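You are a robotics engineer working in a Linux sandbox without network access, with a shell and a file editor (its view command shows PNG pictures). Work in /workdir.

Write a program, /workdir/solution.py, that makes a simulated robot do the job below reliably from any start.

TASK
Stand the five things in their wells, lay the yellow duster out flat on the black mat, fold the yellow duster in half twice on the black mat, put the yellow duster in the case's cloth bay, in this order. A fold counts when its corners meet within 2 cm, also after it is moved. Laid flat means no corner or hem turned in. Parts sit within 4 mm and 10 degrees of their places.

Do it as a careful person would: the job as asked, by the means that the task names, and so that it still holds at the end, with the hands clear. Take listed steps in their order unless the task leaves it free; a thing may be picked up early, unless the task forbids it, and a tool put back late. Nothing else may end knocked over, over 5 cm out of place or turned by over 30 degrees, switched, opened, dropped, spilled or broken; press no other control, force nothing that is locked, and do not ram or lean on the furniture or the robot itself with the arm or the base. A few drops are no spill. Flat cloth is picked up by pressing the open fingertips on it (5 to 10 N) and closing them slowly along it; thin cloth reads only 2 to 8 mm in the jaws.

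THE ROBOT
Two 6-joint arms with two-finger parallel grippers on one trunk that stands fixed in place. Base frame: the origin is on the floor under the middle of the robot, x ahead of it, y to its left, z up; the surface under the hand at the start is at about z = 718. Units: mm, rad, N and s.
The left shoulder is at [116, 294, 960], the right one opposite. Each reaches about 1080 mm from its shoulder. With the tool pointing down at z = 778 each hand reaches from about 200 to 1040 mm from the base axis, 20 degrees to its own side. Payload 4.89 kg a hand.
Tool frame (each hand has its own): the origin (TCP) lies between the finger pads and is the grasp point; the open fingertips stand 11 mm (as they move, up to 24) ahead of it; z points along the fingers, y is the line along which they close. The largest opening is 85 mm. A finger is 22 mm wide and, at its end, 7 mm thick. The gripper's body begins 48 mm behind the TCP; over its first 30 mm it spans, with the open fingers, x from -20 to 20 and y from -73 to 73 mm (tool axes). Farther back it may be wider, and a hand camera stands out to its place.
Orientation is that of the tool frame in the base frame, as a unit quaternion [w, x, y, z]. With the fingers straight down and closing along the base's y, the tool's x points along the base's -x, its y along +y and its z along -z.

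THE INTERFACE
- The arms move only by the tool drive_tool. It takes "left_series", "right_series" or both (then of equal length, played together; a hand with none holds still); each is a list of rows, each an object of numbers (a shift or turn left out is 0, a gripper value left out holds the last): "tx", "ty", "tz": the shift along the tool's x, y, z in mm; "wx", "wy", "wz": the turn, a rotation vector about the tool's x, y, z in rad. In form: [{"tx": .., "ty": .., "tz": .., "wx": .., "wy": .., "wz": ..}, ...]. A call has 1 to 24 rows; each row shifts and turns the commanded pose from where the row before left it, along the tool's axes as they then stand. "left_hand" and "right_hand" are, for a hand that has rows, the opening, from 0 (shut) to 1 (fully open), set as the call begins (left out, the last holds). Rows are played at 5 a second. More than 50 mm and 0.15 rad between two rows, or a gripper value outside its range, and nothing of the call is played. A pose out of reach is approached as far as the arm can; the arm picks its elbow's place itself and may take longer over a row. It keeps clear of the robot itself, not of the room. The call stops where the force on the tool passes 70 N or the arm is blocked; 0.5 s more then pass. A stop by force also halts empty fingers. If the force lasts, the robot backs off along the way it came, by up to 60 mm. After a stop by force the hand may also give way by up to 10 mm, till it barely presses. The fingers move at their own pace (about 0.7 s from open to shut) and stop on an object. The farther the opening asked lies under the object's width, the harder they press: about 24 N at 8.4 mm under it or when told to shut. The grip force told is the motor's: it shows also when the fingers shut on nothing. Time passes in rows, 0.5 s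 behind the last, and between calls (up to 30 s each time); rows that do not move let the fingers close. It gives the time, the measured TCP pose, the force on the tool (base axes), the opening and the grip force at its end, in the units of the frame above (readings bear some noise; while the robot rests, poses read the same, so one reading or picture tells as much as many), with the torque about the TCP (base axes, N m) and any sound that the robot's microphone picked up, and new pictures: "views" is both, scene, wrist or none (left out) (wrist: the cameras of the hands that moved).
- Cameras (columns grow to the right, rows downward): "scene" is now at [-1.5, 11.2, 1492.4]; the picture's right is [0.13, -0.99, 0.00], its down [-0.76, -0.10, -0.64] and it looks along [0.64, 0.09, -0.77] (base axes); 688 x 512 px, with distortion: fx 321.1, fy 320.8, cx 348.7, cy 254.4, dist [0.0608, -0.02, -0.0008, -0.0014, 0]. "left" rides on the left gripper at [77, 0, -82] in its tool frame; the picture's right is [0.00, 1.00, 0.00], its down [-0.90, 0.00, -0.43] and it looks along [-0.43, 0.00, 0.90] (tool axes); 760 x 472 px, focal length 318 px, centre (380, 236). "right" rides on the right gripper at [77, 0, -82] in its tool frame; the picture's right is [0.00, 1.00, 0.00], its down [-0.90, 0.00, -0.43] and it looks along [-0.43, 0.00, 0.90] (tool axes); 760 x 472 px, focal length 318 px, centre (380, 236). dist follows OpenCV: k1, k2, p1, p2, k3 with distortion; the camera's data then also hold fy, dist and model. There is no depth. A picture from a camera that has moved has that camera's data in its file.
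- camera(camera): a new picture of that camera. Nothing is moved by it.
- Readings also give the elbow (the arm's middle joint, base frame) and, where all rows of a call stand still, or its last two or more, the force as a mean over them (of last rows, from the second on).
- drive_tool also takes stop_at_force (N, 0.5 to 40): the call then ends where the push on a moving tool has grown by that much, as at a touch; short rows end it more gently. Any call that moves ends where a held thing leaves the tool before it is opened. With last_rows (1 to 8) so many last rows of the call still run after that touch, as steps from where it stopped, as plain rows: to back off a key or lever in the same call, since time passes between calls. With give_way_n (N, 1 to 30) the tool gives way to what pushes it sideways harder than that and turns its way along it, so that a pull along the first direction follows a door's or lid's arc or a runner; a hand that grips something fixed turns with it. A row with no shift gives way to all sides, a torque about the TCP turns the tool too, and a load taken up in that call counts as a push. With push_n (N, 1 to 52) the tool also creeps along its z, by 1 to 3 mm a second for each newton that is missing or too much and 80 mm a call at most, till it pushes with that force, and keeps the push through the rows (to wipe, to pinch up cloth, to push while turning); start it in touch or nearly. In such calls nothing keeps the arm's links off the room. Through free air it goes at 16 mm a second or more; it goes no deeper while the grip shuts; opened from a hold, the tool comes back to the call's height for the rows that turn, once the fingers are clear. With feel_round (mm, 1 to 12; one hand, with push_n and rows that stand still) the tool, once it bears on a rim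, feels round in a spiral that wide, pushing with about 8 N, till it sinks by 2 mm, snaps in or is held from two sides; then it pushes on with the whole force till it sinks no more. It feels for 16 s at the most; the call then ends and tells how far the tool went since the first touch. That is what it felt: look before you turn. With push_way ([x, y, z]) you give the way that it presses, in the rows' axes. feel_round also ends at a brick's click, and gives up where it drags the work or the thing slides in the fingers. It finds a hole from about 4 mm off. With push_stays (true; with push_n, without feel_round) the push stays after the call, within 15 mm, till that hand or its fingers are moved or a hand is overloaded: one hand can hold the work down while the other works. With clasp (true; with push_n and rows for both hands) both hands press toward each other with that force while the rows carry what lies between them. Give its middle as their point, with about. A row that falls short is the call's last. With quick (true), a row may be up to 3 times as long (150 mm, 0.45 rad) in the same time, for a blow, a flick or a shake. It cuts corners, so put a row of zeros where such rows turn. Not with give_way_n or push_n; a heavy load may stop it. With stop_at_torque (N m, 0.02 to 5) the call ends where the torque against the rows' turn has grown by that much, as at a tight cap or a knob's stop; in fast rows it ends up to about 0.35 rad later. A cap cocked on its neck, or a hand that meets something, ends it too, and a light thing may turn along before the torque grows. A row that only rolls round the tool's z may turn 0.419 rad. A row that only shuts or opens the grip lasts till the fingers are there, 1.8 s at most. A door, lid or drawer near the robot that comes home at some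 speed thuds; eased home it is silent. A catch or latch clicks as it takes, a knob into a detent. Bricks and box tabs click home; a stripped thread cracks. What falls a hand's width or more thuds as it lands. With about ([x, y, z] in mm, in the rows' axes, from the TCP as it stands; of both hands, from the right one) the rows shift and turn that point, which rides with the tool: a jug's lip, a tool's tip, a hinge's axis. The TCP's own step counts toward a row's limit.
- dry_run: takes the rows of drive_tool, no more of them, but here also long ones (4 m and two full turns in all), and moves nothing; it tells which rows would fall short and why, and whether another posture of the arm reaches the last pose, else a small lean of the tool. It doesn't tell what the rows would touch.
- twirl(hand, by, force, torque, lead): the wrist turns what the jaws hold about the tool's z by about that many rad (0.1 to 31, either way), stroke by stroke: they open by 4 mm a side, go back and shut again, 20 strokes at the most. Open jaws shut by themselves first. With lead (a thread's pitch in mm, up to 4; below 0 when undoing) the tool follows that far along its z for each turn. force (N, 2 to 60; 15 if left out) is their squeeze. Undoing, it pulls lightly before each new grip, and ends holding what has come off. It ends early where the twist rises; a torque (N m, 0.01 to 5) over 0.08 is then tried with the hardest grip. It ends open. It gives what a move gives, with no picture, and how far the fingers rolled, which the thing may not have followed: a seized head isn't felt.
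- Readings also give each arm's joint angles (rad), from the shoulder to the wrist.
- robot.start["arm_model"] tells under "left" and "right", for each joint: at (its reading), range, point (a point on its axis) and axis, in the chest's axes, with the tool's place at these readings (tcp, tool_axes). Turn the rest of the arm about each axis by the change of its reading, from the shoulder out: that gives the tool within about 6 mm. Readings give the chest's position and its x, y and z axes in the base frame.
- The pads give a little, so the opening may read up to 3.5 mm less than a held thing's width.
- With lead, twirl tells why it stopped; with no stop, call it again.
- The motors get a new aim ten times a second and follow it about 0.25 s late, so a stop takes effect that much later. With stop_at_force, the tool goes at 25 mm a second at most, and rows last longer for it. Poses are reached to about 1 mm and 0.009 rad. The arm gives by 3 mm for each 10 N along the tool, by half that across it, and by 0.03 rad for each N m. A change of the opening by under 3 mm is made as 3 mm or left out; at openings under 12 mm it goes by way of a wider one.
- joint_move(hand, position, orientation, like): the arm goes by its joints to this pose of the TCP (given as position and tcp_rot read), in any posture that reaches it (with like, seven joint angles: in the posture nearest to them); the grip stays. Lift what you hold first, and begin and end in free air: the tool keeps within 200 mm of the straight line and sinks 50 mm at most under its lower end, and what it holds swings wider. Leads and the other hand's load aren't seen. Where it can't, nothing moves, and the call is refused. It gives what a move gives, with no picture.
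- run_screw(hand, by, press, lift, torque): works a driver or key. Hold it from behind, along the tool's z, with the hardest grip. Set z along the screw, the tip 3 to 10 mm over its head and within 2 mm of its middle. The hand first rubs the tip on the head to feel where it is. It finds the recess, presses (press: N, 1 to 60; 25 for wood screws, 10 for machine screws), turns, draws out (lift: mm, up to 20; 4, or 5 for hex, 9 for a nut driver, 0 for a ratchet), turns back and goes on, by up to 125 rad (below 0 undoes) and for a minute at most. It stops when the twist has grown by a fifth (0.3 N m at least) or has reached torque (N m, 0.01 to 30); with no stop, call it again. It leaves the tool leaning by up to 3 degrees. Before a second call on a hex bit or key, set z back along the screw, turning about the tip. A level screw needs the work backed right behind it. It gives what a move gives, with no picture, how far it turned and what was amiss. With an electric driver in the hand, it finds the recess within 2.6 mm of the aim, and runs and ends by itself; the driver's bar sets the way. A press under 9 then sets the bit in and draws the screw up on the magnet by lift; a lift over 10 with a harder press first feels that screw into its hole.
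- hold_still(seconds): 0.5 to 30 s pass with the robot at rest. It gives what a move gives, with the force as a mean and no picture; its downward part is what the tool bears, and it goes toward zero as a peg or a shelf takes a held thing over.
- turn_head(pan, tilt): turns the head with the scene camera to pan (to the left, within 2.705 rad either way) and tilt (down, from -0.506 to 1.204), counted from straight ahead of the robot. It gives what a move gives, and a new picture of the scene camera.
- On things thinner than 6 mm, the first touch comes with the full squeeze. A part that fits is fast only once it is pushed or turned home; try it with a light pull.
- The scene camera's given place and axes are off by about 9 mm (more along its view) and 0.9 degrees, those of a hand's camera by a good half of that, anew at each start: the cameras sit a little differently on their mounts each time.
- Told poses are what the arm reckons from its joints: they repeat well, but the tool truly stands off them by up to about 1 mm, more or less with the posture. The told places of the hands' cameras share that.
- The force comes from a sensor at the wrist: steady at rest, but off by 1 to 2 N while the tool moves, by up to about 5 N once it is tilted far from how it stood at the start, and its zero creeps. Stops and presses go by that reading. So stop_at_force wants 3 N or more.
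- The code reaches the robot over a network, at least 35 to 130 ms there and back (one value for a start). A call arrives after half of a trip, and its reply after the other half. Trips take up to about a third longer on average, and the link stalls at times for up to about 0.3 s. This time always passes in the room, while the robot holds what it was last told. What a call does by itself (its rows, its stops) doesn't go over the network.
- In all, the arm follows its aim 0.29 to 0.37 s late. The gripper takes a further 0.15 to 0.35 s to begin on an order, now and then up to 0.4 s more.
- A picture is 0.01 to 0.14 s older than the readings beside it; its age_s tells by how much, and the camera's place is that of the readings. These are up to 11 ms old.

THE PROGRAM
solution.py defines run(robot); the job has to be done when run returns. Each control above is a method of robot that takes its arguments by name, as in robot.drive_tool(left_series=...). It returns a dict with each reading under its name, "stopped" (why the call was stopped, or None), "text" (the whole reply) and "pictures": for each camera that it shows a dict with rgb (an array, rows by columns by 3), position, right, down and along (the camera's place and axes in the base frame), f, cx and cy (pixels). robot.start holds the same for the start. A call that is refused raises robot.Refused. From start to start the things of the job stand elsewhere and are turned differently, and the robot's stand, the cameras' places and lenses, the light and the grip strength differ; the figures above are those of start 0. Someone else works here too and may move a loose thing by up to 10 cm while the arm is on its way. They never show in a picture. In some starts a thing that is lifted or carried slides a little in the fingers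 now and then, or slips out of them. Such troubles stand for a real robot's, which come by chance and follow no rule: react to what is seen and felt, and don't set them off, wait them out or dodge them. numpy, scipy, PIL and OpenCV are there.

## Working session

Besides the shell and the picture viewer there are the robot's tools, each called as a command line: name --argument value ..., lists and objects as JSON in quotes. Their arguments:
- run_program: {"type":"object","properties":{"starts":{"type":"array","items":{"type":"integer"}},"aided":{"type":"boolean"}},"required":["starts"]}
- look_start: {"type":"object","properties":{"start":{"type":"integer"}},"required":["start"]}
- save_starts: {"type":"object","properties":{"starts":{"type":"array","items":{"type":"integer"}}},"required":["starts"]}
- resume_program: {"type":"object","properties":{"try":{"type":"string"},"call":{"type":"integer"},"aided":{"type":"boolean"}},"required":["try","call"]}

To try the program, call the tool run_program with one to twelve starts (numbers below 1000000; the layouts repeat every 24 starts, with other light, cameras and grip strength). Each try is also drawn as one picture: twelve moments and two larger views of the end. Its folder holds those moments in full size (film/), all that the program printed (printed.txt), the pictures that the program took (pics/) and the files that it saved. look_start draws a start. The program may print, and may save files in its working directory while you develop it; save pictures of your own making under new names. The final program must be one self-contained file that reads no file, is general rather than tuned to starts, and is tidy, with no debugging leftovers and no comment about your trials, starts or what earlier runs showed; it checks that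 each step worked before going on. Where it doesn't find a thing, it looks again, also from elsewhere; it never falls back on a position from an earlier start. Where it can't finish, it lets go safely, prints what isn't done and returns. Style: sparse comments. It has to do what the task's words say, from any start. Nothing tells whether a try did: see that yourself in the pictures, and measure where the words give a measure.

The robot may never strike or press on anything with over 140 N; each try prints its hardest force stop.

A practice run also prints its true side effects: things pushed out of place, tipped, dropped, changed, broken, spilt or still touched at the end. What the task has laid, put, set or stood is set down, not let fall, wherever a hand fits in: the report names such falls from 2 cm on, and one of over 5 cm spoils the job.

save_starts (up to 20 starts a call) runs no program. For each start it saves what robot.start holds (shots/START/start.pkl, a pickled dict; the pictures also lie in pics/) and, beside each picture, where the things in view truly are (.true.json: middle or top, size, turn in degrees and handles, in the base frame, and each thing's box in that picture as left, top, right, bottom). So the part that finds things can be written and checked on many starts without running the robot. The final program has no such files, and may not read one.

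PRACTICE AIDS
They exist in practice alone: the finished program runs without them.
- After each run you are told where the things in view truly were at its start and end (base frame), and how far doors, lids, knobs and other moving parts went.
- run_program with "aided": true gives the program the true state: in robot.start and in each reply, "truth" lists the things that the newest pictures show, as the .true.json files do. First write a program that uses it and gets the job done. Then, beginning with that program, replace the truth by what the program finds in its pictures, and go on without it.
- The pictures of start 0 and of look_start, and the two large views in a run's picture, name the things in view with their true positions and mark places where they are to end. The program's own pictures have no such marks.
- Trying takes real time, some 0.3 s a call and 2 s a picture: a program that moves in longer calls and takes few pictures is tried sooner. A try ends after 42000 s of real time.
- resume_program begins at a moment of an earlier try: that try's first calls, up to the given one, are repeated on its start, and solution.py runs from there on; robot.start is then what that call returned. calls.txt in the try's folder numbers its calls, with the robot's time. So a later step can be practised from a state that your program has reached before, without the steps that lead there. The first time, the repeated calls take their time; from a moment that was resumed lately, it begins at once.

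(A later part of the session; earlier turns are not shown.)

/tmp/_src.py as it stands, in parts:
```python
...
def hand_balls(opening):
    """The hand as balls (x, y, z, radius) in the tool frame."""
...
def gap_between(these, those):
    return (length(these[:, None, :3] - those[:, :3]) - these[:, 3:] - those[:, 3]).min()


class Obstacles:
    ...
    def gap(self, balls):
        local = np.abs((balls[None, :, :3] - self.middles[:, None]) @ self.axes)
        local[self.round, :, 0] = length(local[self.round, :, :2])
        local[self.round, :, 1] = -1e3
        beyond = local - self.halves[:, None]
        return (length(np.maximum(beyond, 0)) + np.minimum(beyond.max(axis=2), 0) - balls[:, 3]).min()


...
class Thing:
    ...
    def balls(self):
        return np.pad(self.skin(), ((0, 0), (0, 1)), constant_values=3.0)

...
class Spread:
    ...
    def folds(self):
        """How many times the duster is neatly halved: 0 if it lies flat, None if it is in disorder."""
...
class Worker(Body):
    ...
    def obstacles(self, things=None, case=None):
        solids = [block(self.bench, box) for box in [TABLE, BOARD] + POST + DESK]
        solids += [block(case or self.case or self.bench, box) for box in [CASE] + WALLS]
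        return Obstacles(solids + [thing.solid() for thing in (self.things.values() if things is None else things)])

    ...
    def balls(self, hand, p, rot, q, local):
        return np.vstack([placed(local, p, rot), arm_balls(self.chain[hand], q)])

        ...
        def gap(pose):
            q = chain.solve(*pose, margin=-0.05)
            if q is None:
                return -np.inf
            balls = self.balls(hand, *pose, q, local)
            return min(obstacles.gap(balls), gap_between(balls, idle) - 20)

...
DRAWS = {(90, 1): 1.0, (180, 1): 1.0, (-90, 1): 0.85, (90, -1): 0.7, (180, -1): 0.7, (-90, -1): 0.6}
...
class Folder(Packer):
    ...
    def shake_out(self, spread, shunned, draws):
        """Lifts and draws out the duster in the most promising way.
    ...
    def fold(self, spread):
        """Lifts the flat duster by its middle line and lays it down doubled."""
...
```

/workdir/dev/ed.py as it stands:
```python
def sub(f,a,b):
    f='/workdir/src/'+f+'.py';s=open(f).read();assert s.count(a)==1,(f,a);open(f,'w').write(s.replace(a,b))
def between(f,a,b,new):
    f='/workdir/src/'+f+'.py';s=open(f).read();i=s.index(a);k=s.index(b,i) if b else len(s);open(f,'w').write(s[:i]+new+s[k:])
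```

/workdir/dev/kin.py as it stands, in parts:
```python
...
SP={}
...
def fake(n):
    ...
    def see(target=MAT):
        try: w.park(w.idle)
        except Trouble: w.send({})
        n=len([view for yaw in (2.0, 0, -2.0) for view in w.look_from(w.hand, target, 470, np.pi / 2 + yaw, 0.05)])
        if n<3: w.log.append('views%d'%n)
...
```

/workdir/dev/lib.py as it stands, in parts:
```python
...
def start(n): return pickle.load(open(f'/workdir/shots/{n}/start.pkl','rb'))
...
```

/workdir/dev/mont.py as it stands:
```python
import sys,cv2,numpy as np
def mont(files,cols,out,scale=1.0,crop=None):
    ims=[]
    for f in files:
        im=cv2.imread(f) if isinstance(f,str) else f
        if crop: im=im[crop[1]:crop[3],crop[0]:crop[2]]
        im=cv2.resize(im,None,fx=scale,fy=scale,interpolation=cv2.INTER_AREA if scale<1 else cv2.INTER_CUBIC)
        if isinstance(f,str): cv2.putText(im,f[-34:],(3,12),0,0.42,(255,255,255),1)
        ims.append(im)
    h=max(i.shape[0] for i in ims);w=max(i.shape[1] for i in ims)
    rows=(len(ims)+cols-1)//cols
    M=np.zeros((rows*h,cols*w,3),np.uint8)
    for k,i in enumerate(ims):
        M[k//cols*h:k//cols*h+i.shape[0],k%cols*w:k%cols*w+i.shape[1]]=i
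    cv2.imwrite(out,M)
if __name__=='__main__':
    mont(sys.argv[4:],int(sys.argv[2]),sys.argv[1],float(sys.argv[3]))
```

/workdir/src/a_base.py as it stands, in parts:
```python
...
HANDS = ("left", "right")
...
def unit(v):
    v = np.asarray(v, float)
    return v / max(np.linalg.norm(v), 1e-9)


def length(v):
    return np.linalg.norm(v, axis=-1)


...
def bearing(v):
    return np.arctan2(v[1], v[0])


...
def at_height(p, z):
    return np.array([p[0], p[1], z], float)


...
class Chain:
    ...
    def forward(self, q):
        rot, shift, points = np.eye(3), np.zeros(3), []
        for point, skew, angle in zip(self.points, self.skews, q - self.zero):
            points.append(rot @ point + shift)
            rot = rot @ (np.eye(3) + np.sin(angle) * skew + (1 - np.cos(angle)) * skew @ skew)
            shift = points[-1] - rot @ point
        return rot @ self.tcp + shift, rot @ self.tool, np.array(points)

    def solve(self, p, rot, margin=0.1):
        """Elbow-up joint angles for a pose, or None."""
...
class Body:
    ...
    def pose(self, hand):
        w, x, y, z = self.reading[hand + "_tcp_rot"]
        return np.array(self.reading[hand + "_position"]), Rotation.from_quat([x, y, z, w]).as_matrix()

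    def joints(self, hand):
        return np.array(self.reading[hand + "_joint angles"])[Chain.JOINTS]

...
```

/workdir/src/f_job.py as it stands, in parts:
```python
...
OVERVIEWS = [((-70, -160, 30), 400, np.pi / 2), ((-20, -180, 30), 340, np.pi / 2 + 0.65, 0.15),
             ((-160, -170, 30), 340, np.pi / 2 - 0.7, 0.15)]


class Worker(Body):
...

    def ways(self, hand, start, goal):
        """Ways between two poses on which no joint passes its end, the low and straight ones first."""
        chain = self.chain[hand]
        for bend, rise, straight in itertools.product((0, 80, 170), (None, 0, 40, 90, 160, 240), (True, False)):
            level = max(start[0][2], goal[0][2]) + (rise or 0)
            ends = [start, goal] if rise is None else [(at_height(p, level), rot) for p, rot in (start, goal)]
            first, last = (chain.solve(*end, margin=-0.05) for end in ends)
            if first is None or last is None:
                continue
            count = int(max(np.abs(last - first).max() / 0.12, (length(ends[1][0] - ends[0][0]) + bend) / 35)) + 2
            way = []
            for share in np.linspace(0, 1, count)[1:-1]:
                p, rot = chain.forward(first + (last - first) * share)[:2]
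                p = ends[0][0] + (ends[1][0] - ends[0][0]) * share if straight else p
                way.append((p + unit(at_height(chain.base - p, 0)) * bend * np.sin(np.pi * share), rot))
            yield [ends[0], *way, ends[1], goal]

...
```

```bash
cd /workdir && cat dev/t21.py | head -40; cat dev/lib.py; cat dev/t56.py; ls runs | tail -30; ls shots | tr '\n' ' '; cat dev/ed.py
```

```text
exec(open('/workdir/dev/lib.py').read())
class R: pass
def mk(n):
    r=R();r.start=start(n);w=Folder(r);w.bench=w.case=true_frame(truth(n));w.hand,w.idle=sorted(HANDS, key=lambda h: length(w.bench.to_room([-180,0,0]) - w.chain[h].base))
    w.things={k:w.seat(k) for k in SIZES};return w
def best(w,row,splay):
    b=-99
    for sides in((-1,1),(1,-1)):
        for P in itertools.product(*(w.hand_paths(h,s,splay,[row]) for h,s in zip(HANDS,sides))):
            b=max(b,gap_between(*[w.balls(h,*p[0],hand_balls(0)) for h,p in zip(HANDS,P)]))
    return b
if __name__=='__main__':
  W=[mk(n) for n in STARTS]
  for h in HANDS: c=W[0].chain[h];print(h,((c.points-c.base)@c.axes[1]).round())
  for name,(x,y,h,a) in dict(right=(272,0,120,90),right_b=(272,80,120,90),right_f=(272,-80,120,90),mid90=(0,40,26,90),left90=(-100,20,42,90),front=(0,-296,120,0),front_l=(-60,-296,120,0),front_r=(80,-296,120,0),mid0=(0,0,26,0)).items():
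    for sp in(0.1,0.2,0.3,0.4):
        print(name,sp,np.percentile([best(w,(MAT[0]+x,MAT[1]+y,h,np.radians(a),116,0),sp) for w in W],[3,10,25,50,90]).round())
import glob,pickle,json,sys,time,os
sys.path.insert(0,'/workdir/dev')
from mont import mont
SRC=''.join(open(f).read() for f in sorted(glob.glob('/workdir/src/[a-w]_*.py')))
open('/tmp/_src.py','w').write(SRC)
exec(compile(SRC,'/tmp/_src.py','exec'))
np.set_printoptions(suppress=True,precision=2,linewidth=170)
STARTS=sorted(int(os.path.basename(d)) for d in glob.glob('/workdir/shots/*'))
def start(n): return pickle.load(open(f'/workdir/shots/{n}/start.pkl','rb'))
def truth(n):
    T={}
    for f in glob.glob(f'/workdir/shots/{n}/pics/*.true.json'):
        for t in json.load(open(f))['things']: T[t['name']]=t
    return T
def true_frame(T):
    m=T["case's cloth bay"];return Frame(np.array(m['top'])-UP*17,np.radians(m['yaw']))

def tool_of(r,h):
    w,x,y,z=r[h+'_tcp_rot'];return np.array(r[h+'_position']),Rotation.from_quat([x,y,z,w]).as_matrix()
def logs(pat,cal=False):
    for d in sorted(glob.glob('/workdir/runs/'+pat),key=lambda d:int(d.split('start')[1])):
        if not os.path.exists(d+'/log.pkl'): continue
        L=pickle.load(open(d+'/log.pkl','rb'));T={}
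        for r in L:
            for t in r.get('truth',[]): T[t['name']]=t
        V=[View(p,np.zeros(6),tool_of(r,c),r[c+'_width']) for r in L[1:] for c,p in r['pictures'].items()]
        if not cal: yield d,V,T;continue
        m,m2,o,y=pickle.load(open(d+'/cal.pkl','rb'))
        for i,v in enumerate(V): v.remount(m2 if i<2 else m)
        yield d,V,T,Frame(o,y)
def survey(V,n):
    class R: pass
    r=R();r.start=start(n);w=Worker(r);w.find_bench();F=w.bench
    L=V[2:];Rr=V[:2]
    s,F=match_sketch(L[0],F,(-70,0),(215,140),FOAM_TOP,70,np.radians(np.arange(-5,5.1)),3);S=[(L[0],F,(-70,0,FOAM_TOP))];sc=[s]
    for v in L[1:4]:
        s,f=match_sketch(v,F,(-170,0),(110,135),FOAM_TOP,40,np.radians(np.arange(-3,3.1)),2);sc.append(s);S.append((v,f,(-170,0,FOAM_TOP)))
    def mm(v):
        s,f=match_sketch(v,F,MAT[:2],(235,235),0,40,np.radians(np.arange(-3,3.1)),3);sc.append(s);return (v,f,MAT)
    S.append(mm(L[4]))
    m,F=calibrate(S,F)
    m2,_=calibrate([mm(v) for v in Rr],F,True)
    return m,m2,F,np.array(sc)
NAMES={'cleaner':'gloss cleaner bottle','oil':'string oil bottle','tuner':'pocket tuner','tin':'fret paste tin','slide':'brass slide'}
def draw(v,th,size=110,k=2):
    c=v.project(th.middle);im=cv2.resize(cv2.getRectSubPix(v.rgb[...,::-1].copy(),(size,size),tuple(map(float,np.clip(c,0,2000)))),None,fx=k,fy=k,interpolation=cv2.INTER_CUBIC)
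    for u in v.project(th.outline(v.place,3)[0]):
        q=np.int32(((u-c+size/2)*k-.5).round())
        if 0<=q.min() and q.max()<len(im): im[q[1],q[0]]=255,255,0
    return im

def logs2(pat):
    for d in sorted(glob.glob('/workdir/runs/'+pat),key=lambda d:(d.split('_start')[0],int(d.split('start')[1]))):
        if not os.path.exists(d+'/log2.pkl'): continue
        D=pickle.load(open(d+'/log2.pkl','rb'));F=Frame(*D['bench'])
        for k in sorted({r.get('k',0) for r in D['log']}-{0}):
            rs=[r for r in D['log'] if r.get('k')==k];T={t['name']:t for r in rs for t in r.get('truth',[])}
            yield d.split('/')[-1].replace('start','')+':%g'%k,lambda rs=rs:[View(p,D['mount'][c],tool_of(r,c),r[c+'_width']) for r in rs for c,p in r['pictures'].items() if c!='scene'][-3:],F,D['white'],T.get('yellow duster')
def offline(run,k):
    D=pickle.load(open('/workdir/runs/%s/log2.pkl'%run,'rb'))
    class R: pass
    r=R();r.start=D['start'];w=Folder(r);w.bench=w.case=Frame(*D['bench']);w.mount=D['mount'];w.white=D['white'];w.hand=D['hand'];w.idle=HANDS[w.hand=='left']
    rs=[r for r in D['log'] if r.get('k')==k];w.reading=rs[-1]
    return w,[View(p,D['mount'][c],tool_of(r,c),r[c+'_width']) for r in rs for c,p in r['pictures'].items() if c!='scene'][-3:]

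def replay(run):
    """Worker and picture getter for an unaided run."""
    fs=sorted([f for f in glob.glob('/workdir/runs/%s/pics/*.png'%run) if not f.split('/')[-1].startswith('000_')],key=lambda f:int(f.split('/')[-1].split('_')[0]))
    class R: pass
    r=R();r.start=start(int(run.split('start')[1]));w=Folder(r)
    C=np.column_stack([[0,1,0],unit([-.9,0,-.43]),unit([-.43,0,.9])])
    p=r.start['pictures']['left'];C=tool_of(r.start,'left')[1].T@np.column_stack([p['right'],p['down'],p['along']])
    def pic(i):
        p=json.load(open(fs[i][:-3]+'json'));p['rgb']=cv2.imread(fs[i])[...,::-1].copy()
        rot=Rotation.from_matrix(np.column_stack([p['right'],p['down'],p['along']])@C.T).as_matrix()
        return View(p,w.mount[fs[i].split('_')[-1][:-4]],(p['position']-rot@LENS,rot),85)
    it=iter(range(99));w.park=lambda h:0;w.look_from=lambda *a:[pic(next(it))];V=w.survey();w.find_case(V)
    w.n=len(fs);return w,pic
exec(open('/workdir/dev/t21.py').read().split('\nif __name')[0])
for n in (5013,5020,100,2009,2034):
    w=mk(n);T=w.bench;w.find_bench();print(n,'origin',T.to_local([0,0,0]).round(),'rough err',T.to_local(w.bench.origin).round(),np.degrees(wrap(w.bench.yaw-T.yaw)).round(1),[T.to_local(w.chain[h].base).round() for h in HANDS])
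    for F in w.bench,T:
        w.bench=w.case=F;O=w.obstacles();c=w.chain['right']
        g=lambda pose:round(O.gap(w.balls('right',*pose,c.solve(*pose),hand_balls(85))))
        print('  start',w.pose('right')[0],g(w.pose('right')),[g((np.array([x,-y,1080]),facing(0.))) for x,y in((480, 560), (380, 300), (360, 200), (380, 100))])
T=truth(5020);F=true_frame(T)
for f in glob.glob('shots/5020/pics/*.true.json')+glob.glob('shots/5013/pics/*.true.json'):
    F=true_frame(truth(int(f.split('/')[1])))
    for t in json.load(open(f))['things']:
        if 'lead' in t['name']: print(F.to_local(t['centre']).round(),t.get('size'),t.get('yaw'))
091_start4029
091_start4030
091_start4031
092_start5000
092_start5001
092_start5002
092_start5003
092_start5004
092_start5005
092_start5006
092_start5007
092_start5008
092_start5009
092_start5010
092_start5011
094_start5008
095_start5003
095_start5008
096_start5012
096_start5013
096_start5014
096_start5015
096_start5016
096_start5017
096_start5018
096_start5019
096_start5020
096_start5021
096_start5022
096_start5023
0 1 10 100 1000 1001 1002 1003 1004 1005 1006 1007 1008 1009 107 11 116 12 13 14 15 16 17 18 19 2 20 2000 2001 2002 2003 2004 2005 2006 2007 2008 2009 2010 2011 2012 2013 2014 2015 2016 2017 2018 2019 2020 2021 2022 2023 2024 2025 2026 2027 2028 2029 2030 2031 2032 2033 2034 2035 2036 2044 21 22 23 24 25 3 35 4 4004 43 44 47 48 49 5 5000 5001 5002 5003 5004 5005 5006 5007 5008 5009 5010 5011 5012 5013 5014 5015 5016 5017 5018 5019 5020 5021 5022 5023 59 6 67 68 7 71 8 9 92 def sub(f,a,b):
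    f='/workdir/src/'+f+'.py';s=open(f).read();assert s.count(a)==1,(f,a);open(f,'w').write(s.replace(a,b))
def between(f,a,b,new):
    f='/workdir/src/'+f+'.py';s=open(f).read();i=s.index(a);k=s.index(b,i) if b else len(s);open(f,'w').write(s[:i]+new+s[k:])
```

```bash
cd /workdir && cat src/e_cloth.py
```

```text
# ---------------------------------------------------------------- the duster's outline

SIDE = 315.0
# A pinch leaves a crease, which would curl a corner if it were any nearer to it.
MARGIN = 30


def fit_line(points):
    """Middle, direction from first to last, and largest miss of a line through points."""
    middle = points.mean(axis=0)
    along = np.linalg.svd(points - middle, full_matrices=False)[2][0]
    along = along * np.sign(along @ (points[-1] - points[0]))
    return middle, along, length(np.cross(points - middle, along)).max()


def crossing(a, u, b, v):
    return a + u * np.cross(b - a, v)[2] / max(np.cross(u, v)[2], 0.05)


def cloth_depth(view, points, white, least):
    """How far points of a millimetre grid lie inside the duster's shape in a picture; NaN where it shows nothing."""
    colours = view.sample(view.smooth, points) * (white.mean() / white)
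    blobs, _ = ndimage.label(ndimage.binary_opening(yellowness(colours) > least, np.ones((3, 3))))
    core = (np.bincount(blobs.ravel()) > 6000)[blobs] & (blobs > 0)
    strength = colours[..., :2].min(axis=-1) - colours[..., 2]
    mask = core & (strength > ndimage.maximum_filter(strength, 9) / 2)
    mask = ndimage.binary_fill_holes(mask | ndimage.binary_erosion(core, iterations=3))
    depth = np.where(mask, ndimage.distance_transform_edt(mask) - 0.5, 0.5 - ndimage.distance_transform_edt(~mask))
    return np.where(ndimage.binary_erosion(view.sample(view.clear, points) > 0.5, iterations=7), depth, np.nan)


def corner_tips(view, frame, white):
    """Where a picture shows the outermost tip, and the top layer's, of a corner that points along the frame's x."""
    points = frame.grid(np.arange(-110, 30, 0.5), np.arange(-70, 70, 0.5))
    colours = view.sample(view.smooth, points) * (white.mean() / white)
    cloth = yellowness(colours) > 0.15
    relief = 200 * ndimage.gaussian_gradient_magnitude(np.log(colours[..., 1] + 10), 1.0)
    for mask, least in ((cloth, 3), (cloth & (relief < 1.5 + 2.5 * np.median(relief[:, :60])), 6)):
        blobs, _ = ndimage.label(ndimage.binary_opening(mask, iterations=least))
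        inner = blobs[:, :60]
        part = frame.to_local(points[blobs == np.bincount(inner[inner > 0], minlength=1).argmax()])
        yield part[part[:, 0].argmax()]


def corner_gap(views, frame, white):
    """The distance between those two tips, each taken where its lines of sight meet."""
    if not views:
        raise Trouble("the duster's corners are not to be seen")
    tips = []
    for seen in zip(*(corner_tips(view, frame, white) for view in views)):
        across = [np.cross(np.eye(3), unit(tip - frame.to_local(view.place))) for view, tip in zip(views, seen)]
        tips.append(np.linalg.lstsq(np.vstack(across), np.hstack(list(map(np.dot, across, seen))), rcond=0.1)[0])
    return length(tips[0] - tips[1])


Hold = collections.namedtuple("Hold", "index along clean after_corner before_corner")


class Spread:
    """The duster as it lies: its outline in the bench frame, anticlockwise with a point each millimetre.

    Pictures from several sides agree on the outline only where it lies low; raised tells how far they differ.
    relief is a map of how fast the shading changes, which it does at every fold.
    """

    def __init__(self, views, bench, white, level=3.0):
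        self.low = np.array([-200, TABLE[2] + 6])
        points = bench.grid(np.arange(self.low[0], TABLE[1] - 6), np.arange(self.low[1], 330), level)
        least = np.where(inside(bench.to_local(points), BOARD, 10), 0.28, 0.15)
        for view in views:
            settle_on_mat(view, bench)
        depths = np.reshape([cloth_depth(view, points, white, least) for view in views], (-1, *least.shape))
        mask = np.nansum(depths.clip(-30, 10), axis=0) > 0
        if mask.sum() < 6000:
            raise Trouble("the duster is not to be seen")
        shades = [ndimage.gaussian_gradient_magnitude(np.log(view.sample(view.smooth[..., 1], points) + 10), 2.0)
                  for view in views]
        self.relief = 100 * np.sum(shades, axis=0, where=depths > 8) / np.sum(depths > 8, axis=0).clip(1)
        contour = max(cv2.findContours(np.uint8(mask), cv2.RETR_EXTERNAL, cv2.CHAIN_APPROX_NONE)[0], key=len)
        ring = ndimage.gaussian_filter1d(contour[::-1, 0].astype(float), 1.0, axis=0, mode="wrap")
        way = np.cumsum(length(ring - np.roll(ring, 1, axis=0)))
        ring = np.column_stack([np.interp(np.arange(way[-1]), way, c, period=way[-1]) for c in ring.T])
        on_ring = depths[:, ring[:, 1].round().astype(int), ring[:, 0].round().astype(int)]
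        seen = (np.isfinite(on_ring).sum(axis=0) > 1) & inside(ring + self.low, TABLE, -9)
        self.raised = np.where(seen, np.fmax.reduce(on_ring) - np.fmin.reduce(on_ring), 10)
        self.ring = np.pad(ring + self.low, ((0, 0), (0, 1)))
        filled = np.argwhere(cv2.fillPoly(np.zeros(mask.shape, np.uint8), [contour], 1))
        self.share = len(filled) / SIDE ** 2
        self.middle = np.append(filled.mean(axis=0)[::-1] + self.low, 0)

    def stretch(self, first, count, way=1):
        return self.ring[(first + way * np.arange(count)) % len(self.ring)]

    def corners(self):
        """Outline points that stand out, each with how much it looks like one of the cloth's own corners."""
        ahead, behind = (np.roll(self.ring, k, axis=0) - self.ring for k in (-12, 12))
        bend = np.arctan2(np.cross(-behind, ahead)[:, 2], np.sum(-behind * ahead, axis=1))
        found = {}
        for i in np.flatnonzero((bend > 0.6) & (bend == ndimage.maximum_filter1d(bend, 25, mode="wrap"))):
            (a, u, miss_a), (b, v, miss_b) = (fit_line(self.stretch(i + 5 * way, 22, way)) for way in (1, -1))
            tip = crossing(a, u, b, v)
            found[i] = (ramp(abs(u @ v), 0.5, 0.22) * ramp(length(self.ring - tip).min(), 5, 2.5)
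                        * ramp(max(miss_a, miss_b), 2.0, 0.9) * ramp(np.roll(self.raised, 20 - i)[:41].mean(), 7, 3))
        return found

    def features(self, i):
        middle, along, miss = fit_line(self.stretch(i - 12, 25))
        patch = Frame(middle, bearing(along)).grid(np.arange(-14, 15, 2), np.arange(10, 41, 2))[..., :2] - self.low
        return along, miss, np.roll(self.raised, 10 - i)[:21].mean(), ndimage.map_coordinates(
            self.relief, patch.T[::-1], order=0).mean()

    def holds(self):
        """Places to pinch the outline; clean tells how much each looks like a single layer at a hem."""
        size, corners = len(self.ring), self.corners()
        own = np.array(list(corners.values())) > 0.5
        for i in range(0, size, 4):
            offsets = wrap(np.array(list(corners)) - i, size)
            if np.all(np.abs(offsets) >= MARGIN):
                along, miss, raised, relief = self.features(i)
                clean = ramp(miss, 3.5, 1.2) * ramp(raised, 6, 1.5) * ramp(relief, 2.2, 0.45)
                yield Hold(i, along, clean, *(np.any(np.abs(offsets[own] - side * MARGIN) < 4) for side in (-1, 1)))

    def choices(self):
        """Pairs of holds on one hem, and single holds paired with themselves, each with its promise."""
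        for first, last in itertools.product(list(self.holds()), repeat=2):
            count = (last.index - first.index) % len(self.ring)
            worth = 50 * first.after_corner + 50 * last.before_corner
            if count == 0:
                yield (30 + worth / 2) * first.clean + length(self.ring[first.index] - self.middle) / 20, first, last
            elif 96 <= count <= SIDE - 2 * MARGIN + 8 and first.clean * last.clean > 0.1:
                points = self.stretch(first.index, count)
                chord = unit(points[-1] - points[0])
                bow = length(np.cross(points - points[0], chord)).max() / count
                raised = np.mean(np.roll(self.raised, -first.index)[:count] > 4)
                straight = ramp(min(chord @ first.along, chord @ last.along), 0.85, 0.97) * ramp(bow, 0.12, 0.03)
                yield (count + worth) * first.clean * last.clean * straight * (1 - raised / 2), first, last

    def square(self):
        """Corners of the four straight sides that fit the outline best, and how far the outline strays from them."""
        box = np.pad(cv2.boxPoints(cv2.minAreaRect(np.float32(self.ring[:, :2]))), ((0, 0), (0, 1))).astype(float)
        ends = np.sort([length(self.ring - corner).argmin() for corner in box])
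        counts = (np.roll(ends, -1) - ends) % len(self.ring)
        if counts.min() < 60:
            return box, np.inf
        lines = [fit_line(self.stretch(i + 8, count - 16)) for i, count in zip(ends, counts)]
        corners = np.array([crossing(*lines[k][:2], lines[k - 1][0], -lines[k - 1][1]) for k in range(4)])
        return corners, max([miss for _, _, miss in lines] + [length(self.ring - corner).min() for corner in corners])

    def curls(self):
        """Where those corners of the open duster belong that stand up."""
        corners, stray = self.square()
        if stray > 24 or self.share < 0.93:
            return []
        gaps = length(self.ring - corners[:, None])
        raised = np.array([self.raised[gap < gap.min() + 12].mean() for gap in gaps])
        return list(corners[(raised > 4.2) & (raised + gaps.min(axis=1) / 2 > 7)])

    def smooth(self):
        """Whether no flap lies turned back on top."""
        return np.sum(self.relief > 1.3) < 2400

    def folds(self):
        """How many times the duster is neatly halved: 0 if it lies flat, None if it is in disorder."""
        corners, stray = self.square()
        sides = np.sort(length(corners - np.roll(corners, 1, axis=0)))
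        if stray < 9 and self.share > 0.965:
            return 0
        if stray < 11 and np.abs(sides - [160, 160, 318, 318]).max() < 10:
            return 1
        if stray < 13 and np.abs(sides - 161).max() < 10 and self.smooth():
            return 2
        return None
```

```bash
cd /workdir && python dev/t56.py; python - <<'E'
import cv2,glob,numpy as np
ims=[cv2.imread(glob.glob(f'shots/{n}/pics/*scene.png')[0]) for n in (5013,5020,100,2009,2034,4004)]
cv2.imwrite('dev/m1.png',np.vstack([np.hstack(ims[:3]),np.hstack(ims[3:])]))
E
```

```text
5013 origin [ 865.  159. -729.] rough err [ -9. -23.  -8.] 1.0 [array([ 769., -254.,  231.]), array([842., 583., 231.])]
  start [ 386.9  -32.2 1175.1] 20 [106, 10, 20, 21]
  start [ 386.9  -32.2 1175.1] 3 [82, -8, 3, 18]
5020 origin [ 830.   20. -729.] rough err [13. -9. -8.] 0.0 [array([ 733., -393.,  231.]), array([807., 444., 231.])]
  start [ 369.5 -118.4 1073.3] 9 [-42, -36, 22, -8]
  start [ 369.5 -118.4 1073.3] 22 [-42, -22, 38, 6]
100 origin [ 830.   20. -730.] rough err [-34.   4.  -9.] 0.0 [array([ 734., -393.,  230.]), array([807., 443., 230.])]
  start [ 381.2  -70.9 1069.9] 38 [-40, 5, 67, 41]
  start [ 381.2  -70.9 1069.9] 9 [-42, -22, 39, 7]
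2009 origin [ 832.   26. -730.] rough err [-10.   4.  -9.] 0.0 [array([ 729., -385.,  230.]), array([817., 450., 230.])]
  start [ 367.4 -124.4 1012.6] 19 [-28, -15, 47, 23]
  start [ 367.4 -124.4 1012.6] 8 [-28, -24, 38, 13]
2034 origin [ 875.   27. -730.] rough err [-31. -17.  -9.] 0.0 [array([ 815., -393.,  230.]), array([815., 447., 230.])]
  start [ 372.5 -109.6 1023.1] 50 [-45, 18, 83, 57]
  start [ 372.5 -109.6 1023.1] 39 [-70, -7, 70, 33]
[457. 460. 410.] [165.0, 197.0, 25.0] -85.0
[368. 359. 560.] [165.0, 197.0, 25.0] -175.0
[366. 559. 510.] [165.0, 197.0, 25.0] 5.0
[457. 460. 410.] [165.0, 197.0, 25.0] -85.0
[368. 359. 560.] [165.0, 197.0, 25.0] -175.0
[366. 559. 510.] [165.0, 197.0, 25.0] 5.0
[457. 460. 410.] [165.0, 197.0, 25.0] -85.0
[368. 359. 560.] [165.0, 197.0, 25.0] -175.0
[366. 559. 510.] [165.0, 197.0, 25.0] 5.0
[368. 359. 560.] [165.0, 197.0, 25.0] -175.0
[457. 460. 410.] [165.0, 197.0, 25.0] -85.0
[367. 559. 510.] [165.0, 197.0, 25.0] 5.0
[368. 359. 560.] [165.0, 197.0, 25.0] -175.0
[457. 460. 410.] [165.0, 197.0, 25.0] -85.0
[367. 559. 510.] [165.0, 197.0, 25.0] 5.0
[368. 359. 560.] [165.0, 197.0, 25.0] -175.0
[457. 460. 410.] [165.0, 197.0, 25.0] -85.0
[367. 559. 510.] [165.0, 197.0, 25.0] 5.0
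```

View /workdir/dev/m1.png

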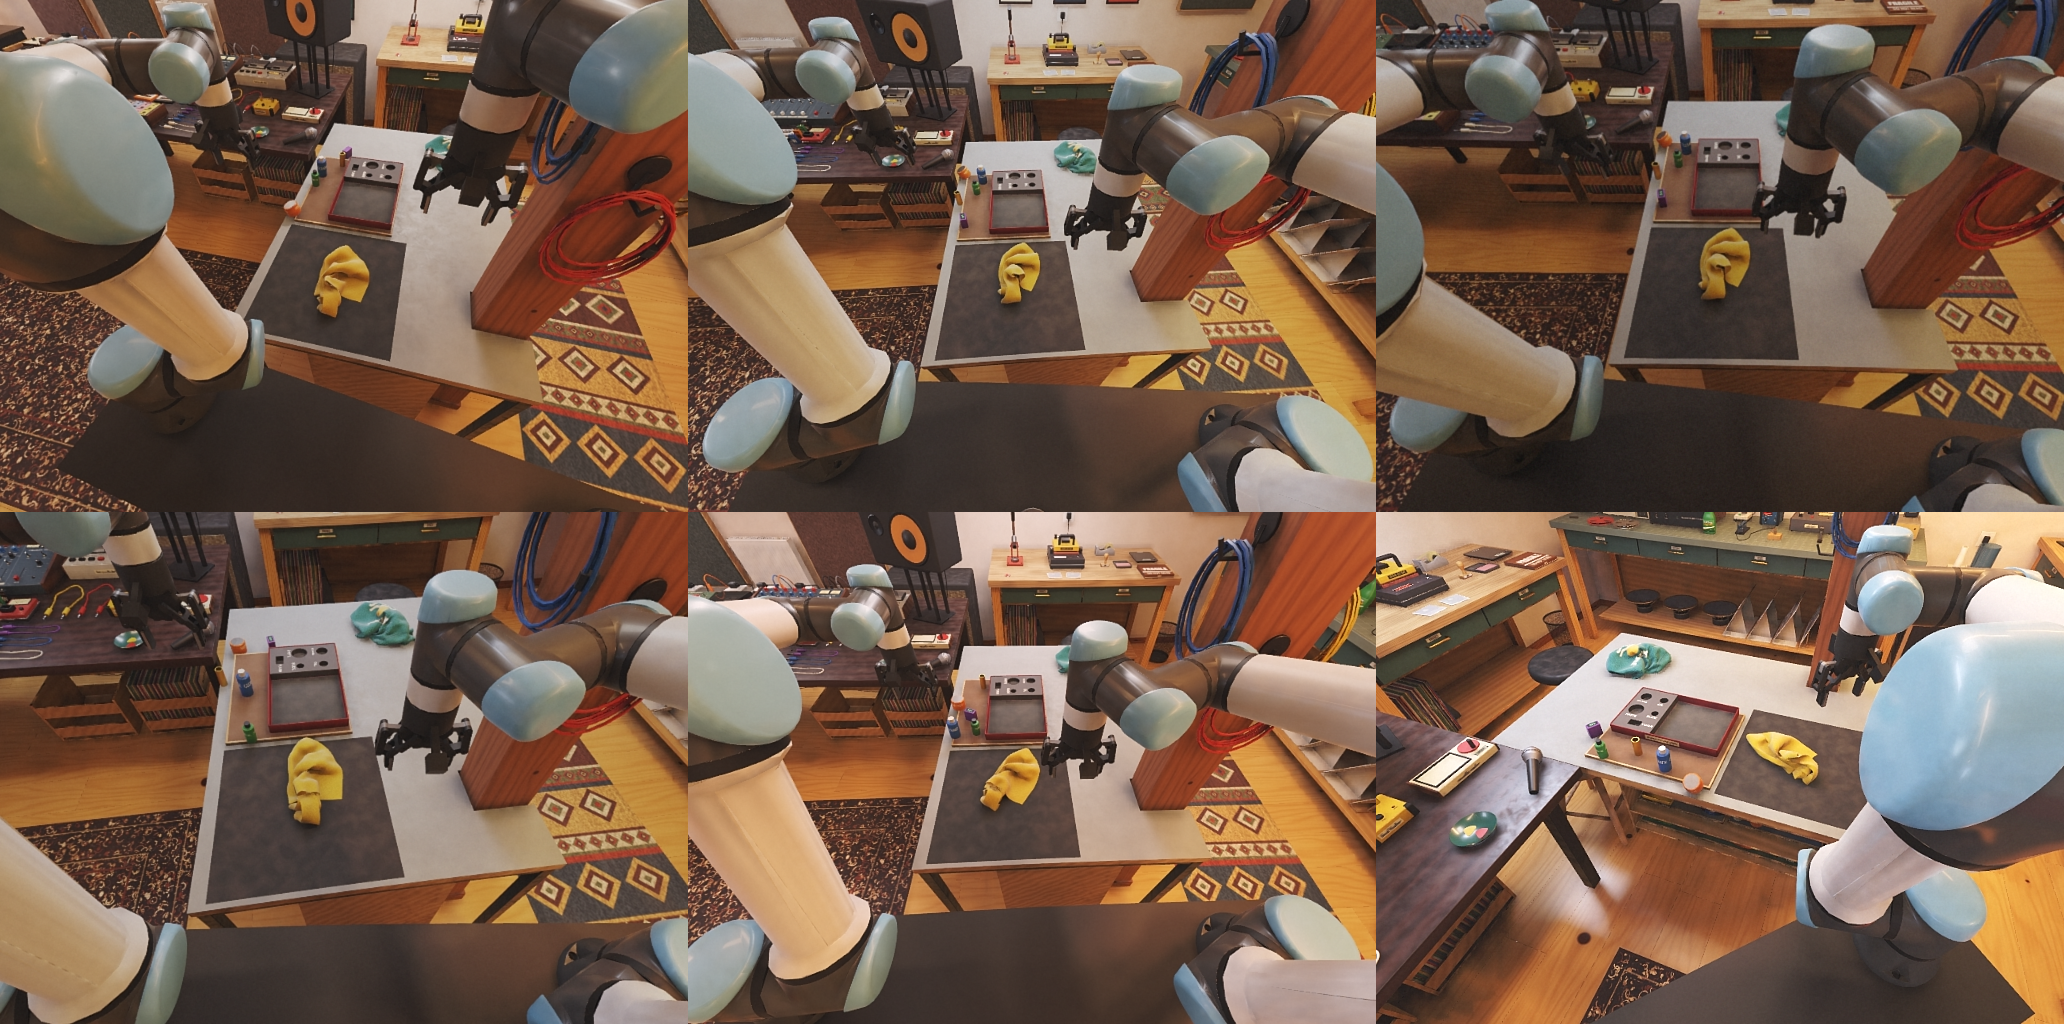

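```bash
cd /workdir && cat > dev/t64.py <<'E'
exec(open('/workdir/dev/kin.py').read().split('\nif __name')[0])
n=int(sys.argv[1]);w=fake(n)
tr=w.travel
def travel(hand,p,rot,**k):
    try: return tr(hand,p,rot,**k)
    except Trouble:
        O=w.obstacles();o=HANDS[hand=='left'];idle=w.balls(o,*w.pose(o),w.joints(o),hand_balls(50));c=w.chain[hand]
        def g(pose):
            q=c.solve(*pose,-.05);b=w.balls(hand,*pose,q,hand_balls(50));return pose[0].round(),q,round(O.gap(b)),round(gap_between(b,idle))
        print('   fail',hand,*g(w.pose(hand)),'->',*g((p,rot)),'other',w.pose(o)[0].round())
        raise
w.travel=travel
for k in sys.argv[2].split(','):
    w.log=[];print(k,w.hand)
    try:
        w.see()
        if SP[k].folds()==0: w.fold(SP[k]);w.log.append('F')
        else: w.shake_out(SP[k],[],dict(DRAWS));w.log.append('SENW'[round(bearing(w.gathered)/1.57)+1])
    except Trouble as e: w.log.append('!'+str(e)[-12:]);s=fake(n);w.reading=s.reading
    print(w.log,flush=True)
E
timeout 550 python dev/t64.py 5020 20:29,20:32,20:35,20:56,20:92,20:101,20:104,20:110,20:119,07:45,07:48,07:88,09:41,09:44,09:71
```

```text
20:29 left
['108/55', 'N']
20:32 left
['246/51', 'S']
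20:35 left
['0/0', 'N']
20:56 left
['132/55', 'N']
20:92 left
['0/0', 'W']
20:101 left
['155/55', 'S']
20:104 left
   fail right [ 360. -200. 1080.] [ 0.27 -0.34  2.01  1.67  1.57  0.27] 38 376 -> [546.  34. 825.] [ 0.52  0.59  1.69  2.33  1.49 -0.98] 21 145 other [560. 243. 825.]
   fail right [ 360. -200. 1080.] [ 0.27 -0.34  2.01  1.67  1.57  0.27] 38 405 -> [546.  34. 825.] [ 0.52  0.59  1.69  2.33  1.49 -0.98] 21 319 other [ 480.  560. 1080.]
   fail right [ 360. -200. 1080.] [ 0.27 -0.34  2.01  1.67  1.57  0.27] 38 376 -> [546.  34. 825.] [ 0.52  0.59  1.69  2.33  1.49 -0.98] 21 145 other [560. 243. 825.]
['209/51', '!or the hands']
20:110 left
['232/51', 'N']
20:119 left
['232/51', 'N']
07:45 left
   fail right [ 360. -200. 1080.] [ 0.27 -0.34  2.01  1.67  1.57  0.27] 38 334 -> [593.   7. 825.] [ 0.48  0.64  1.57  2.21  1.57 -1.15] 5 104 other [581. 205. 825.]
   fail right [ 360. -200. 1080.] [ 0.27 -0.34  2.01  1.67  1.57  0.27] 38 405 -> [593.   7. 825.] [ 0.48  0.64  1.57  2.21  1.57 -1.15] 5 322 other [ 480.  560. 1080.]
   fail right [ 360. -200. 1080.] [ 0.27 -0.34  2.01  1.67  1.57  0.27] 38 334 -> [593.   7. 825.] [ 0.48  0.64  1.57  2.21  1.57 -1.15] 5 104 other [581. 205. 825.]
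['198/51', '!or the hands']
07:48 left
   fail right [ 360. -200. 1080.] [ 0.27 -0.34  2.01  1.67  1.57  0.27] 38 178 -> [598. 102. 825.] [ 0.59  0.78  1.32  2.09  1.57 -2.63] 48 88 other [326.  80. 825.]
   fail right [ 360. -200. 1080.] [ 0.27 -0.34  2.01  1.67  1.57  0.27] 38 405 -> [598. 102. 825.] [ 0.59  0.78  1.32  2.09  1.57 -2.63] 48 287 other [ 480.  560. 1080.]
   fail right [ 360. -200. 1080.] [ 0.27 -0.34  2.01  1.67  1.57  0.27] 38 178 -> [598. 102. 825.] [ 0.59  0.78  1.32  2.09  1.57 -2.63] 48 88 other [326.  80. 825.]
['273/0', '!or the hands']
07:88 left
   fail right [ 360. -200. 1080.] [ 0.27 -0.34  2.01  1.67  1.57  0.27] 38 239 -> [535.  23. 825.] [ 0.54  0.58  1.68  2.26  1.57 -1.89] 30 75 other [400. 140. 825.]
   fail right [ 360. -200. 1080.] [ 0.27 -0.34  2.01  1.67  1.57  0.27] 38 405 -> [535.  23. 825.] [ 0.54  0.58  1.68  2.26  1.57 -1.89] 30 315 other [ 480.  560. 1080.]
   fail right [ 360. -200. 1080.] [ 0.27 -0.34  2.01  1.67  1.57  0.27] 38 239 -> [535.  23. 825.] [ 0.54  0.58  1.68  2.26  1.57 -1.89] 30 75 other [400. 140. 825.]
['178/0', '!or the hands']
09:41 left
['186/51', 'N']
09:44 left
   fail right [ 360. -200. 1080.] [ 0.27 -0.34  2.01  1.67  1.57  0.27] 38 340 -> [592.  22. 825.] [ 0.5   0.66  1.54  2.19  1.57 -1.05] 13 92 other [596. 208. 825.]
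   fail right [ 360. -200. 1080.] [ 0.27 -0.34  2.01  1.67  1.57  0.27] 38 405 -> [592.  22. 825.] [ 0.5   0.66  1.54  2.19  1.57 -1.05] 13 317 other [ 480.  560. 1080.]
   fail right [ 360. -200. 1080.] [ 0.27 -0.34  2.01  1.67  1.57  0.27] 38 340 -> [592.  22. 825.] [ 0.5   0.66  1.54  2.19  1.57 -1.05] 13 92 other [596. 208. 825.]
['186/51', '!or the hands']
09:71 left
['276/0', 'F']
```

```bash
cd /workdir && python - <<'E'
exec(open('dev/ed.py').read())
between('f_job','    def ways(self','    def travel(','''    def leg(self, hand, start, goal, bend=0, straight=True):
        """Poses from start to goal, turning so that no joint passes its end, and bent toward the shoulder."""
        chain, way = self.chain[hand], [start]
        first, last = (chain.solve(*end, margin=-0.05) for end in (start, goal))
        if first is not None and last is not None:
            count = int(max(np.abs(last - first).max() / 0.12, (length(goal[0] - start[0]) + bend) / 35)) + 2
            for share in np.linspace(0, 1, count)[1:-1]:
                p, rot = chain.forward(first + (last - first) * share)[:2]
                p = start[0] + (goal[0] - start[0]) * share if straight else p
                way.append((p + unit(at_height(chain.base - p, 0)) * bend * np.sin(np.pi * share), rot))
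        return way + [goal]

    def ways(self, hand, start, goal):
        """Ways between two poses: the low and straight ones first, detours last."""
        for bend, rise, straight in itertools.product((0, 80, 170), (None, 0, 40, 90, 160, 240), (True, False)):
            level = max(start[0][2], goal[0][2]) + (rise or 0)
            ends = [start, goal] if rise is None else [(at_height(p, level), rot) for p, rot in (start, goal)]
            yield self.leg(hand, *ends, bend, straight) + [goal]
        direct = self.leg(hand, start, goal)
        for p in sorted(DETOURS, key=lambda p: length(p - start[0]) + length(p - goal[0]))[:150]:
            for _, rot in (direct[len(direct) // 2], start, goal):
                yield self.leg(hand, start, (p, rot)) + self.leg(hand, (p, rot), goal)

''')
sub('f_job','''np.pi / 2 - 0.7, 0.15)]
''','''np.pi / 2 - 0.7, 0.15)]
DETOURS = np.mgrid[290:720:70, -560:561:70, 840:1200:85].reshape(3, -1).T
''')
E
(timeout 570 python dev/t64.py 5020 20:104,07:45,07:48,07:88,09:44,09:71 > /tmp/o1 &  timeout 570 python dev/kin.py 20:29,20:32,20:35,20:56,20:92,20:101,20:104,20:110,20:119,07:45,07:48,07:88,09:41,09:44,09:71 2009 2034 > /tmp/o2; wait); cat /tmp/o1 /tmp/o2
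```

```text
20:104 left
['209/51', 'N']
07:45 left
['198/51', 'W']
07:48 left
['273/0', 'F']
07:88 left
['178/0', 'W']
09:44 left
['186/51', 'W']
09:71 left
['276/0', 'F']
2009: 108/55N 246/51S 0/0N 132/55N 0/0W 155/55S 209/51N 232/51N 232/51N 198/51W 273/0F 178/0W 186/51N 186/51W 276/0F 195 s
2034: 108/55N 246/51S 0/0N 132/55N 0/0W 155/55S 205/0W 232/51N 232/51N 198/0W 273/0F 202/0W 186/51N 209/0W 276/0F 207 s
```

```bash
cd /workdir && ls runs/096_start5016 && ls runs/096_start5016/pics | tail -14 && tail -30 runs/096_start5016/printed.txt; cat dev/pc.py; cat dev/t50.py | head -40
```

```text
calls.txt
film
film.png
pics
printed.txt
solution.py
300_left.json
300_left.png
320_left.json
320_left.png
323_left.json
323_left.png
326_left.json
326_left.png
330_left.json
330_left.png
333_left.json
333_left.png
336_left.json
336_left.png
Done: the five things stand in their wells and the duster lies folded in its bay.
# pc.py run cols from step : contact sheet of the program's own pictures
import sys,glob,cv2,json,numpy as np
run,cols,a,b,step=sys.argv[1],*map(int,sys.argv[2:6]);w=1280//cols
calls=[l.split() for l in open('runs/%s/calls.txt'%run) if 'camera' in l]
fs=sorted([f for f in glob.glob('runs/%s/pics/*.png'%run) if '000_' not in f.split('/')[-1][:4]],key=lambda f:int(f.split('/')[-1].split('_')[0]))
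assert len(fs)==len(calls),(len(fs),len(calls))
ims=[]
for i in range(a,min(b,len(fs)),step):
    im=cv2.imread(fs[i])[:400,130:630];im=cv2.resize(im,(w,w*4//5),interpolation=cv2.INTER_AREA);cv2.putText(im,'%d c%s'%(i,calls[i][0]),(2,11),0,.4,(255,255,255));ims.append(im)
while len(ims)%cols: ims.append(ims[0]*0)
cv2.imwrite('dev/m1.png',np.vstack([np.hstack(ims[i:i+cols]) for i in range(0,len(ims),cols)]))
exec(open('/workdir/dev/lib.py').read())
TR={5000:[[806.0, 219.0, 747.0], [810.0, 221.0, 745.0], [811.0, 222.0, 754.0], [808.0, 223.0, 752.0]],5001:[[757.0, 307.0, 737.0], [754.0, 310.0, 733.0], [755.0, 312.0, 732.0], [757.0, 313.0, 730.0]],5002:[[783.0, 245.0, 745.0], [781.0, 240.0, 743.0], [781.0, 242.0, 741.0], [788.0, 240.0, 747.0]],5004:[[759.0, 165.0, 735.0], [760.0, 165.0, 733.0], [760.0, 163.0, 746.0], [756.0, 166.0, 743.0]],5005:[[767.0, 89.0, 729.0], [772.0, 82.0, 739.0], [764.0, 90.0, 733.0], [767.0, 83.0, 733.0]],5006:[[757.0, 299.0, 744.0], [750.0, 306.0, 737.0], [749.0, 303.0, 737.0], [751.0, 302.0, 735.0]],5007:[[809.0, 186.0, 744.0], [812.0, 184.0, 759.0], [801.0, 191.0, 749.0], [810.0, 181.0, 744.0]],5009:[[801.0, 269.0, 755.0], [799.0, 273.0, 751.0], [799.0, 266.0, 744.0], [798.0, 266.0, 742.0]],5010:[[776.0, 355.0, 742.0], [779.0, 355.0, 740.0], [776.0, 360.0, 751.0], [774.0, 362.0, 750.0]],5011:[[769.0, 12.0, 735.0], [771.0, 12.0, 733.0], [772.0, 13.0, 748.0], [771.0, 15.0, 745.0]]}
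out=[]
for n,C in TR.items():
    w,pic=replay('092_start%d'%n);C=np.array(C)
    for i in {5007:[64,183],5009:[99]}.get(n,[])+[w.n-6]:
        S=Spread([pic(i+k) for k in range(3)],w.bench,w.white,20);c=S.square()[0]
        F=w.bench.beyond(Frame(at_height(c[np.argmax(c @ heading(DIAGONAL))], BAY_FLOOR + 3), DIAGONAL));V=[pic(i+k) for k in range(3,6)]
        M=length(C[:,None]-C).max() if i==w.n-6 else -1
        print(n,i,round(M,1),round(corner_gap(V,F,w.white),1),np.array([list(corner_tips(v,F,w.white)) for v in V])[...,:2].round().astype(int).tolist())
        out.append((f'{n}:{i}',[(dict(rgb=v.rgb,position=v.told_place,right=v.told_axes[:,0],down=v.told_axes[:,1],along=v.told_axes[:,2],f=v.focal[0],cx=380,cy=236),v.mount,v.tool) for v in V],F.origin,F.yaw,w.white,M))
pickle.dump(out,open('dev/gaps092.pkl','wb'))
```

```bash
cd /workdir && python - <<'E'
import cv2,numpy as np
ims=[cv2.imread(f'runs/096_start5016/pics/{k}_left.png')[40:400,160:600] for k in (330,333,336)]
cv2.imwrite('dev/m1.png',np.hstack(ims))
E
```

```text
(no output)
```

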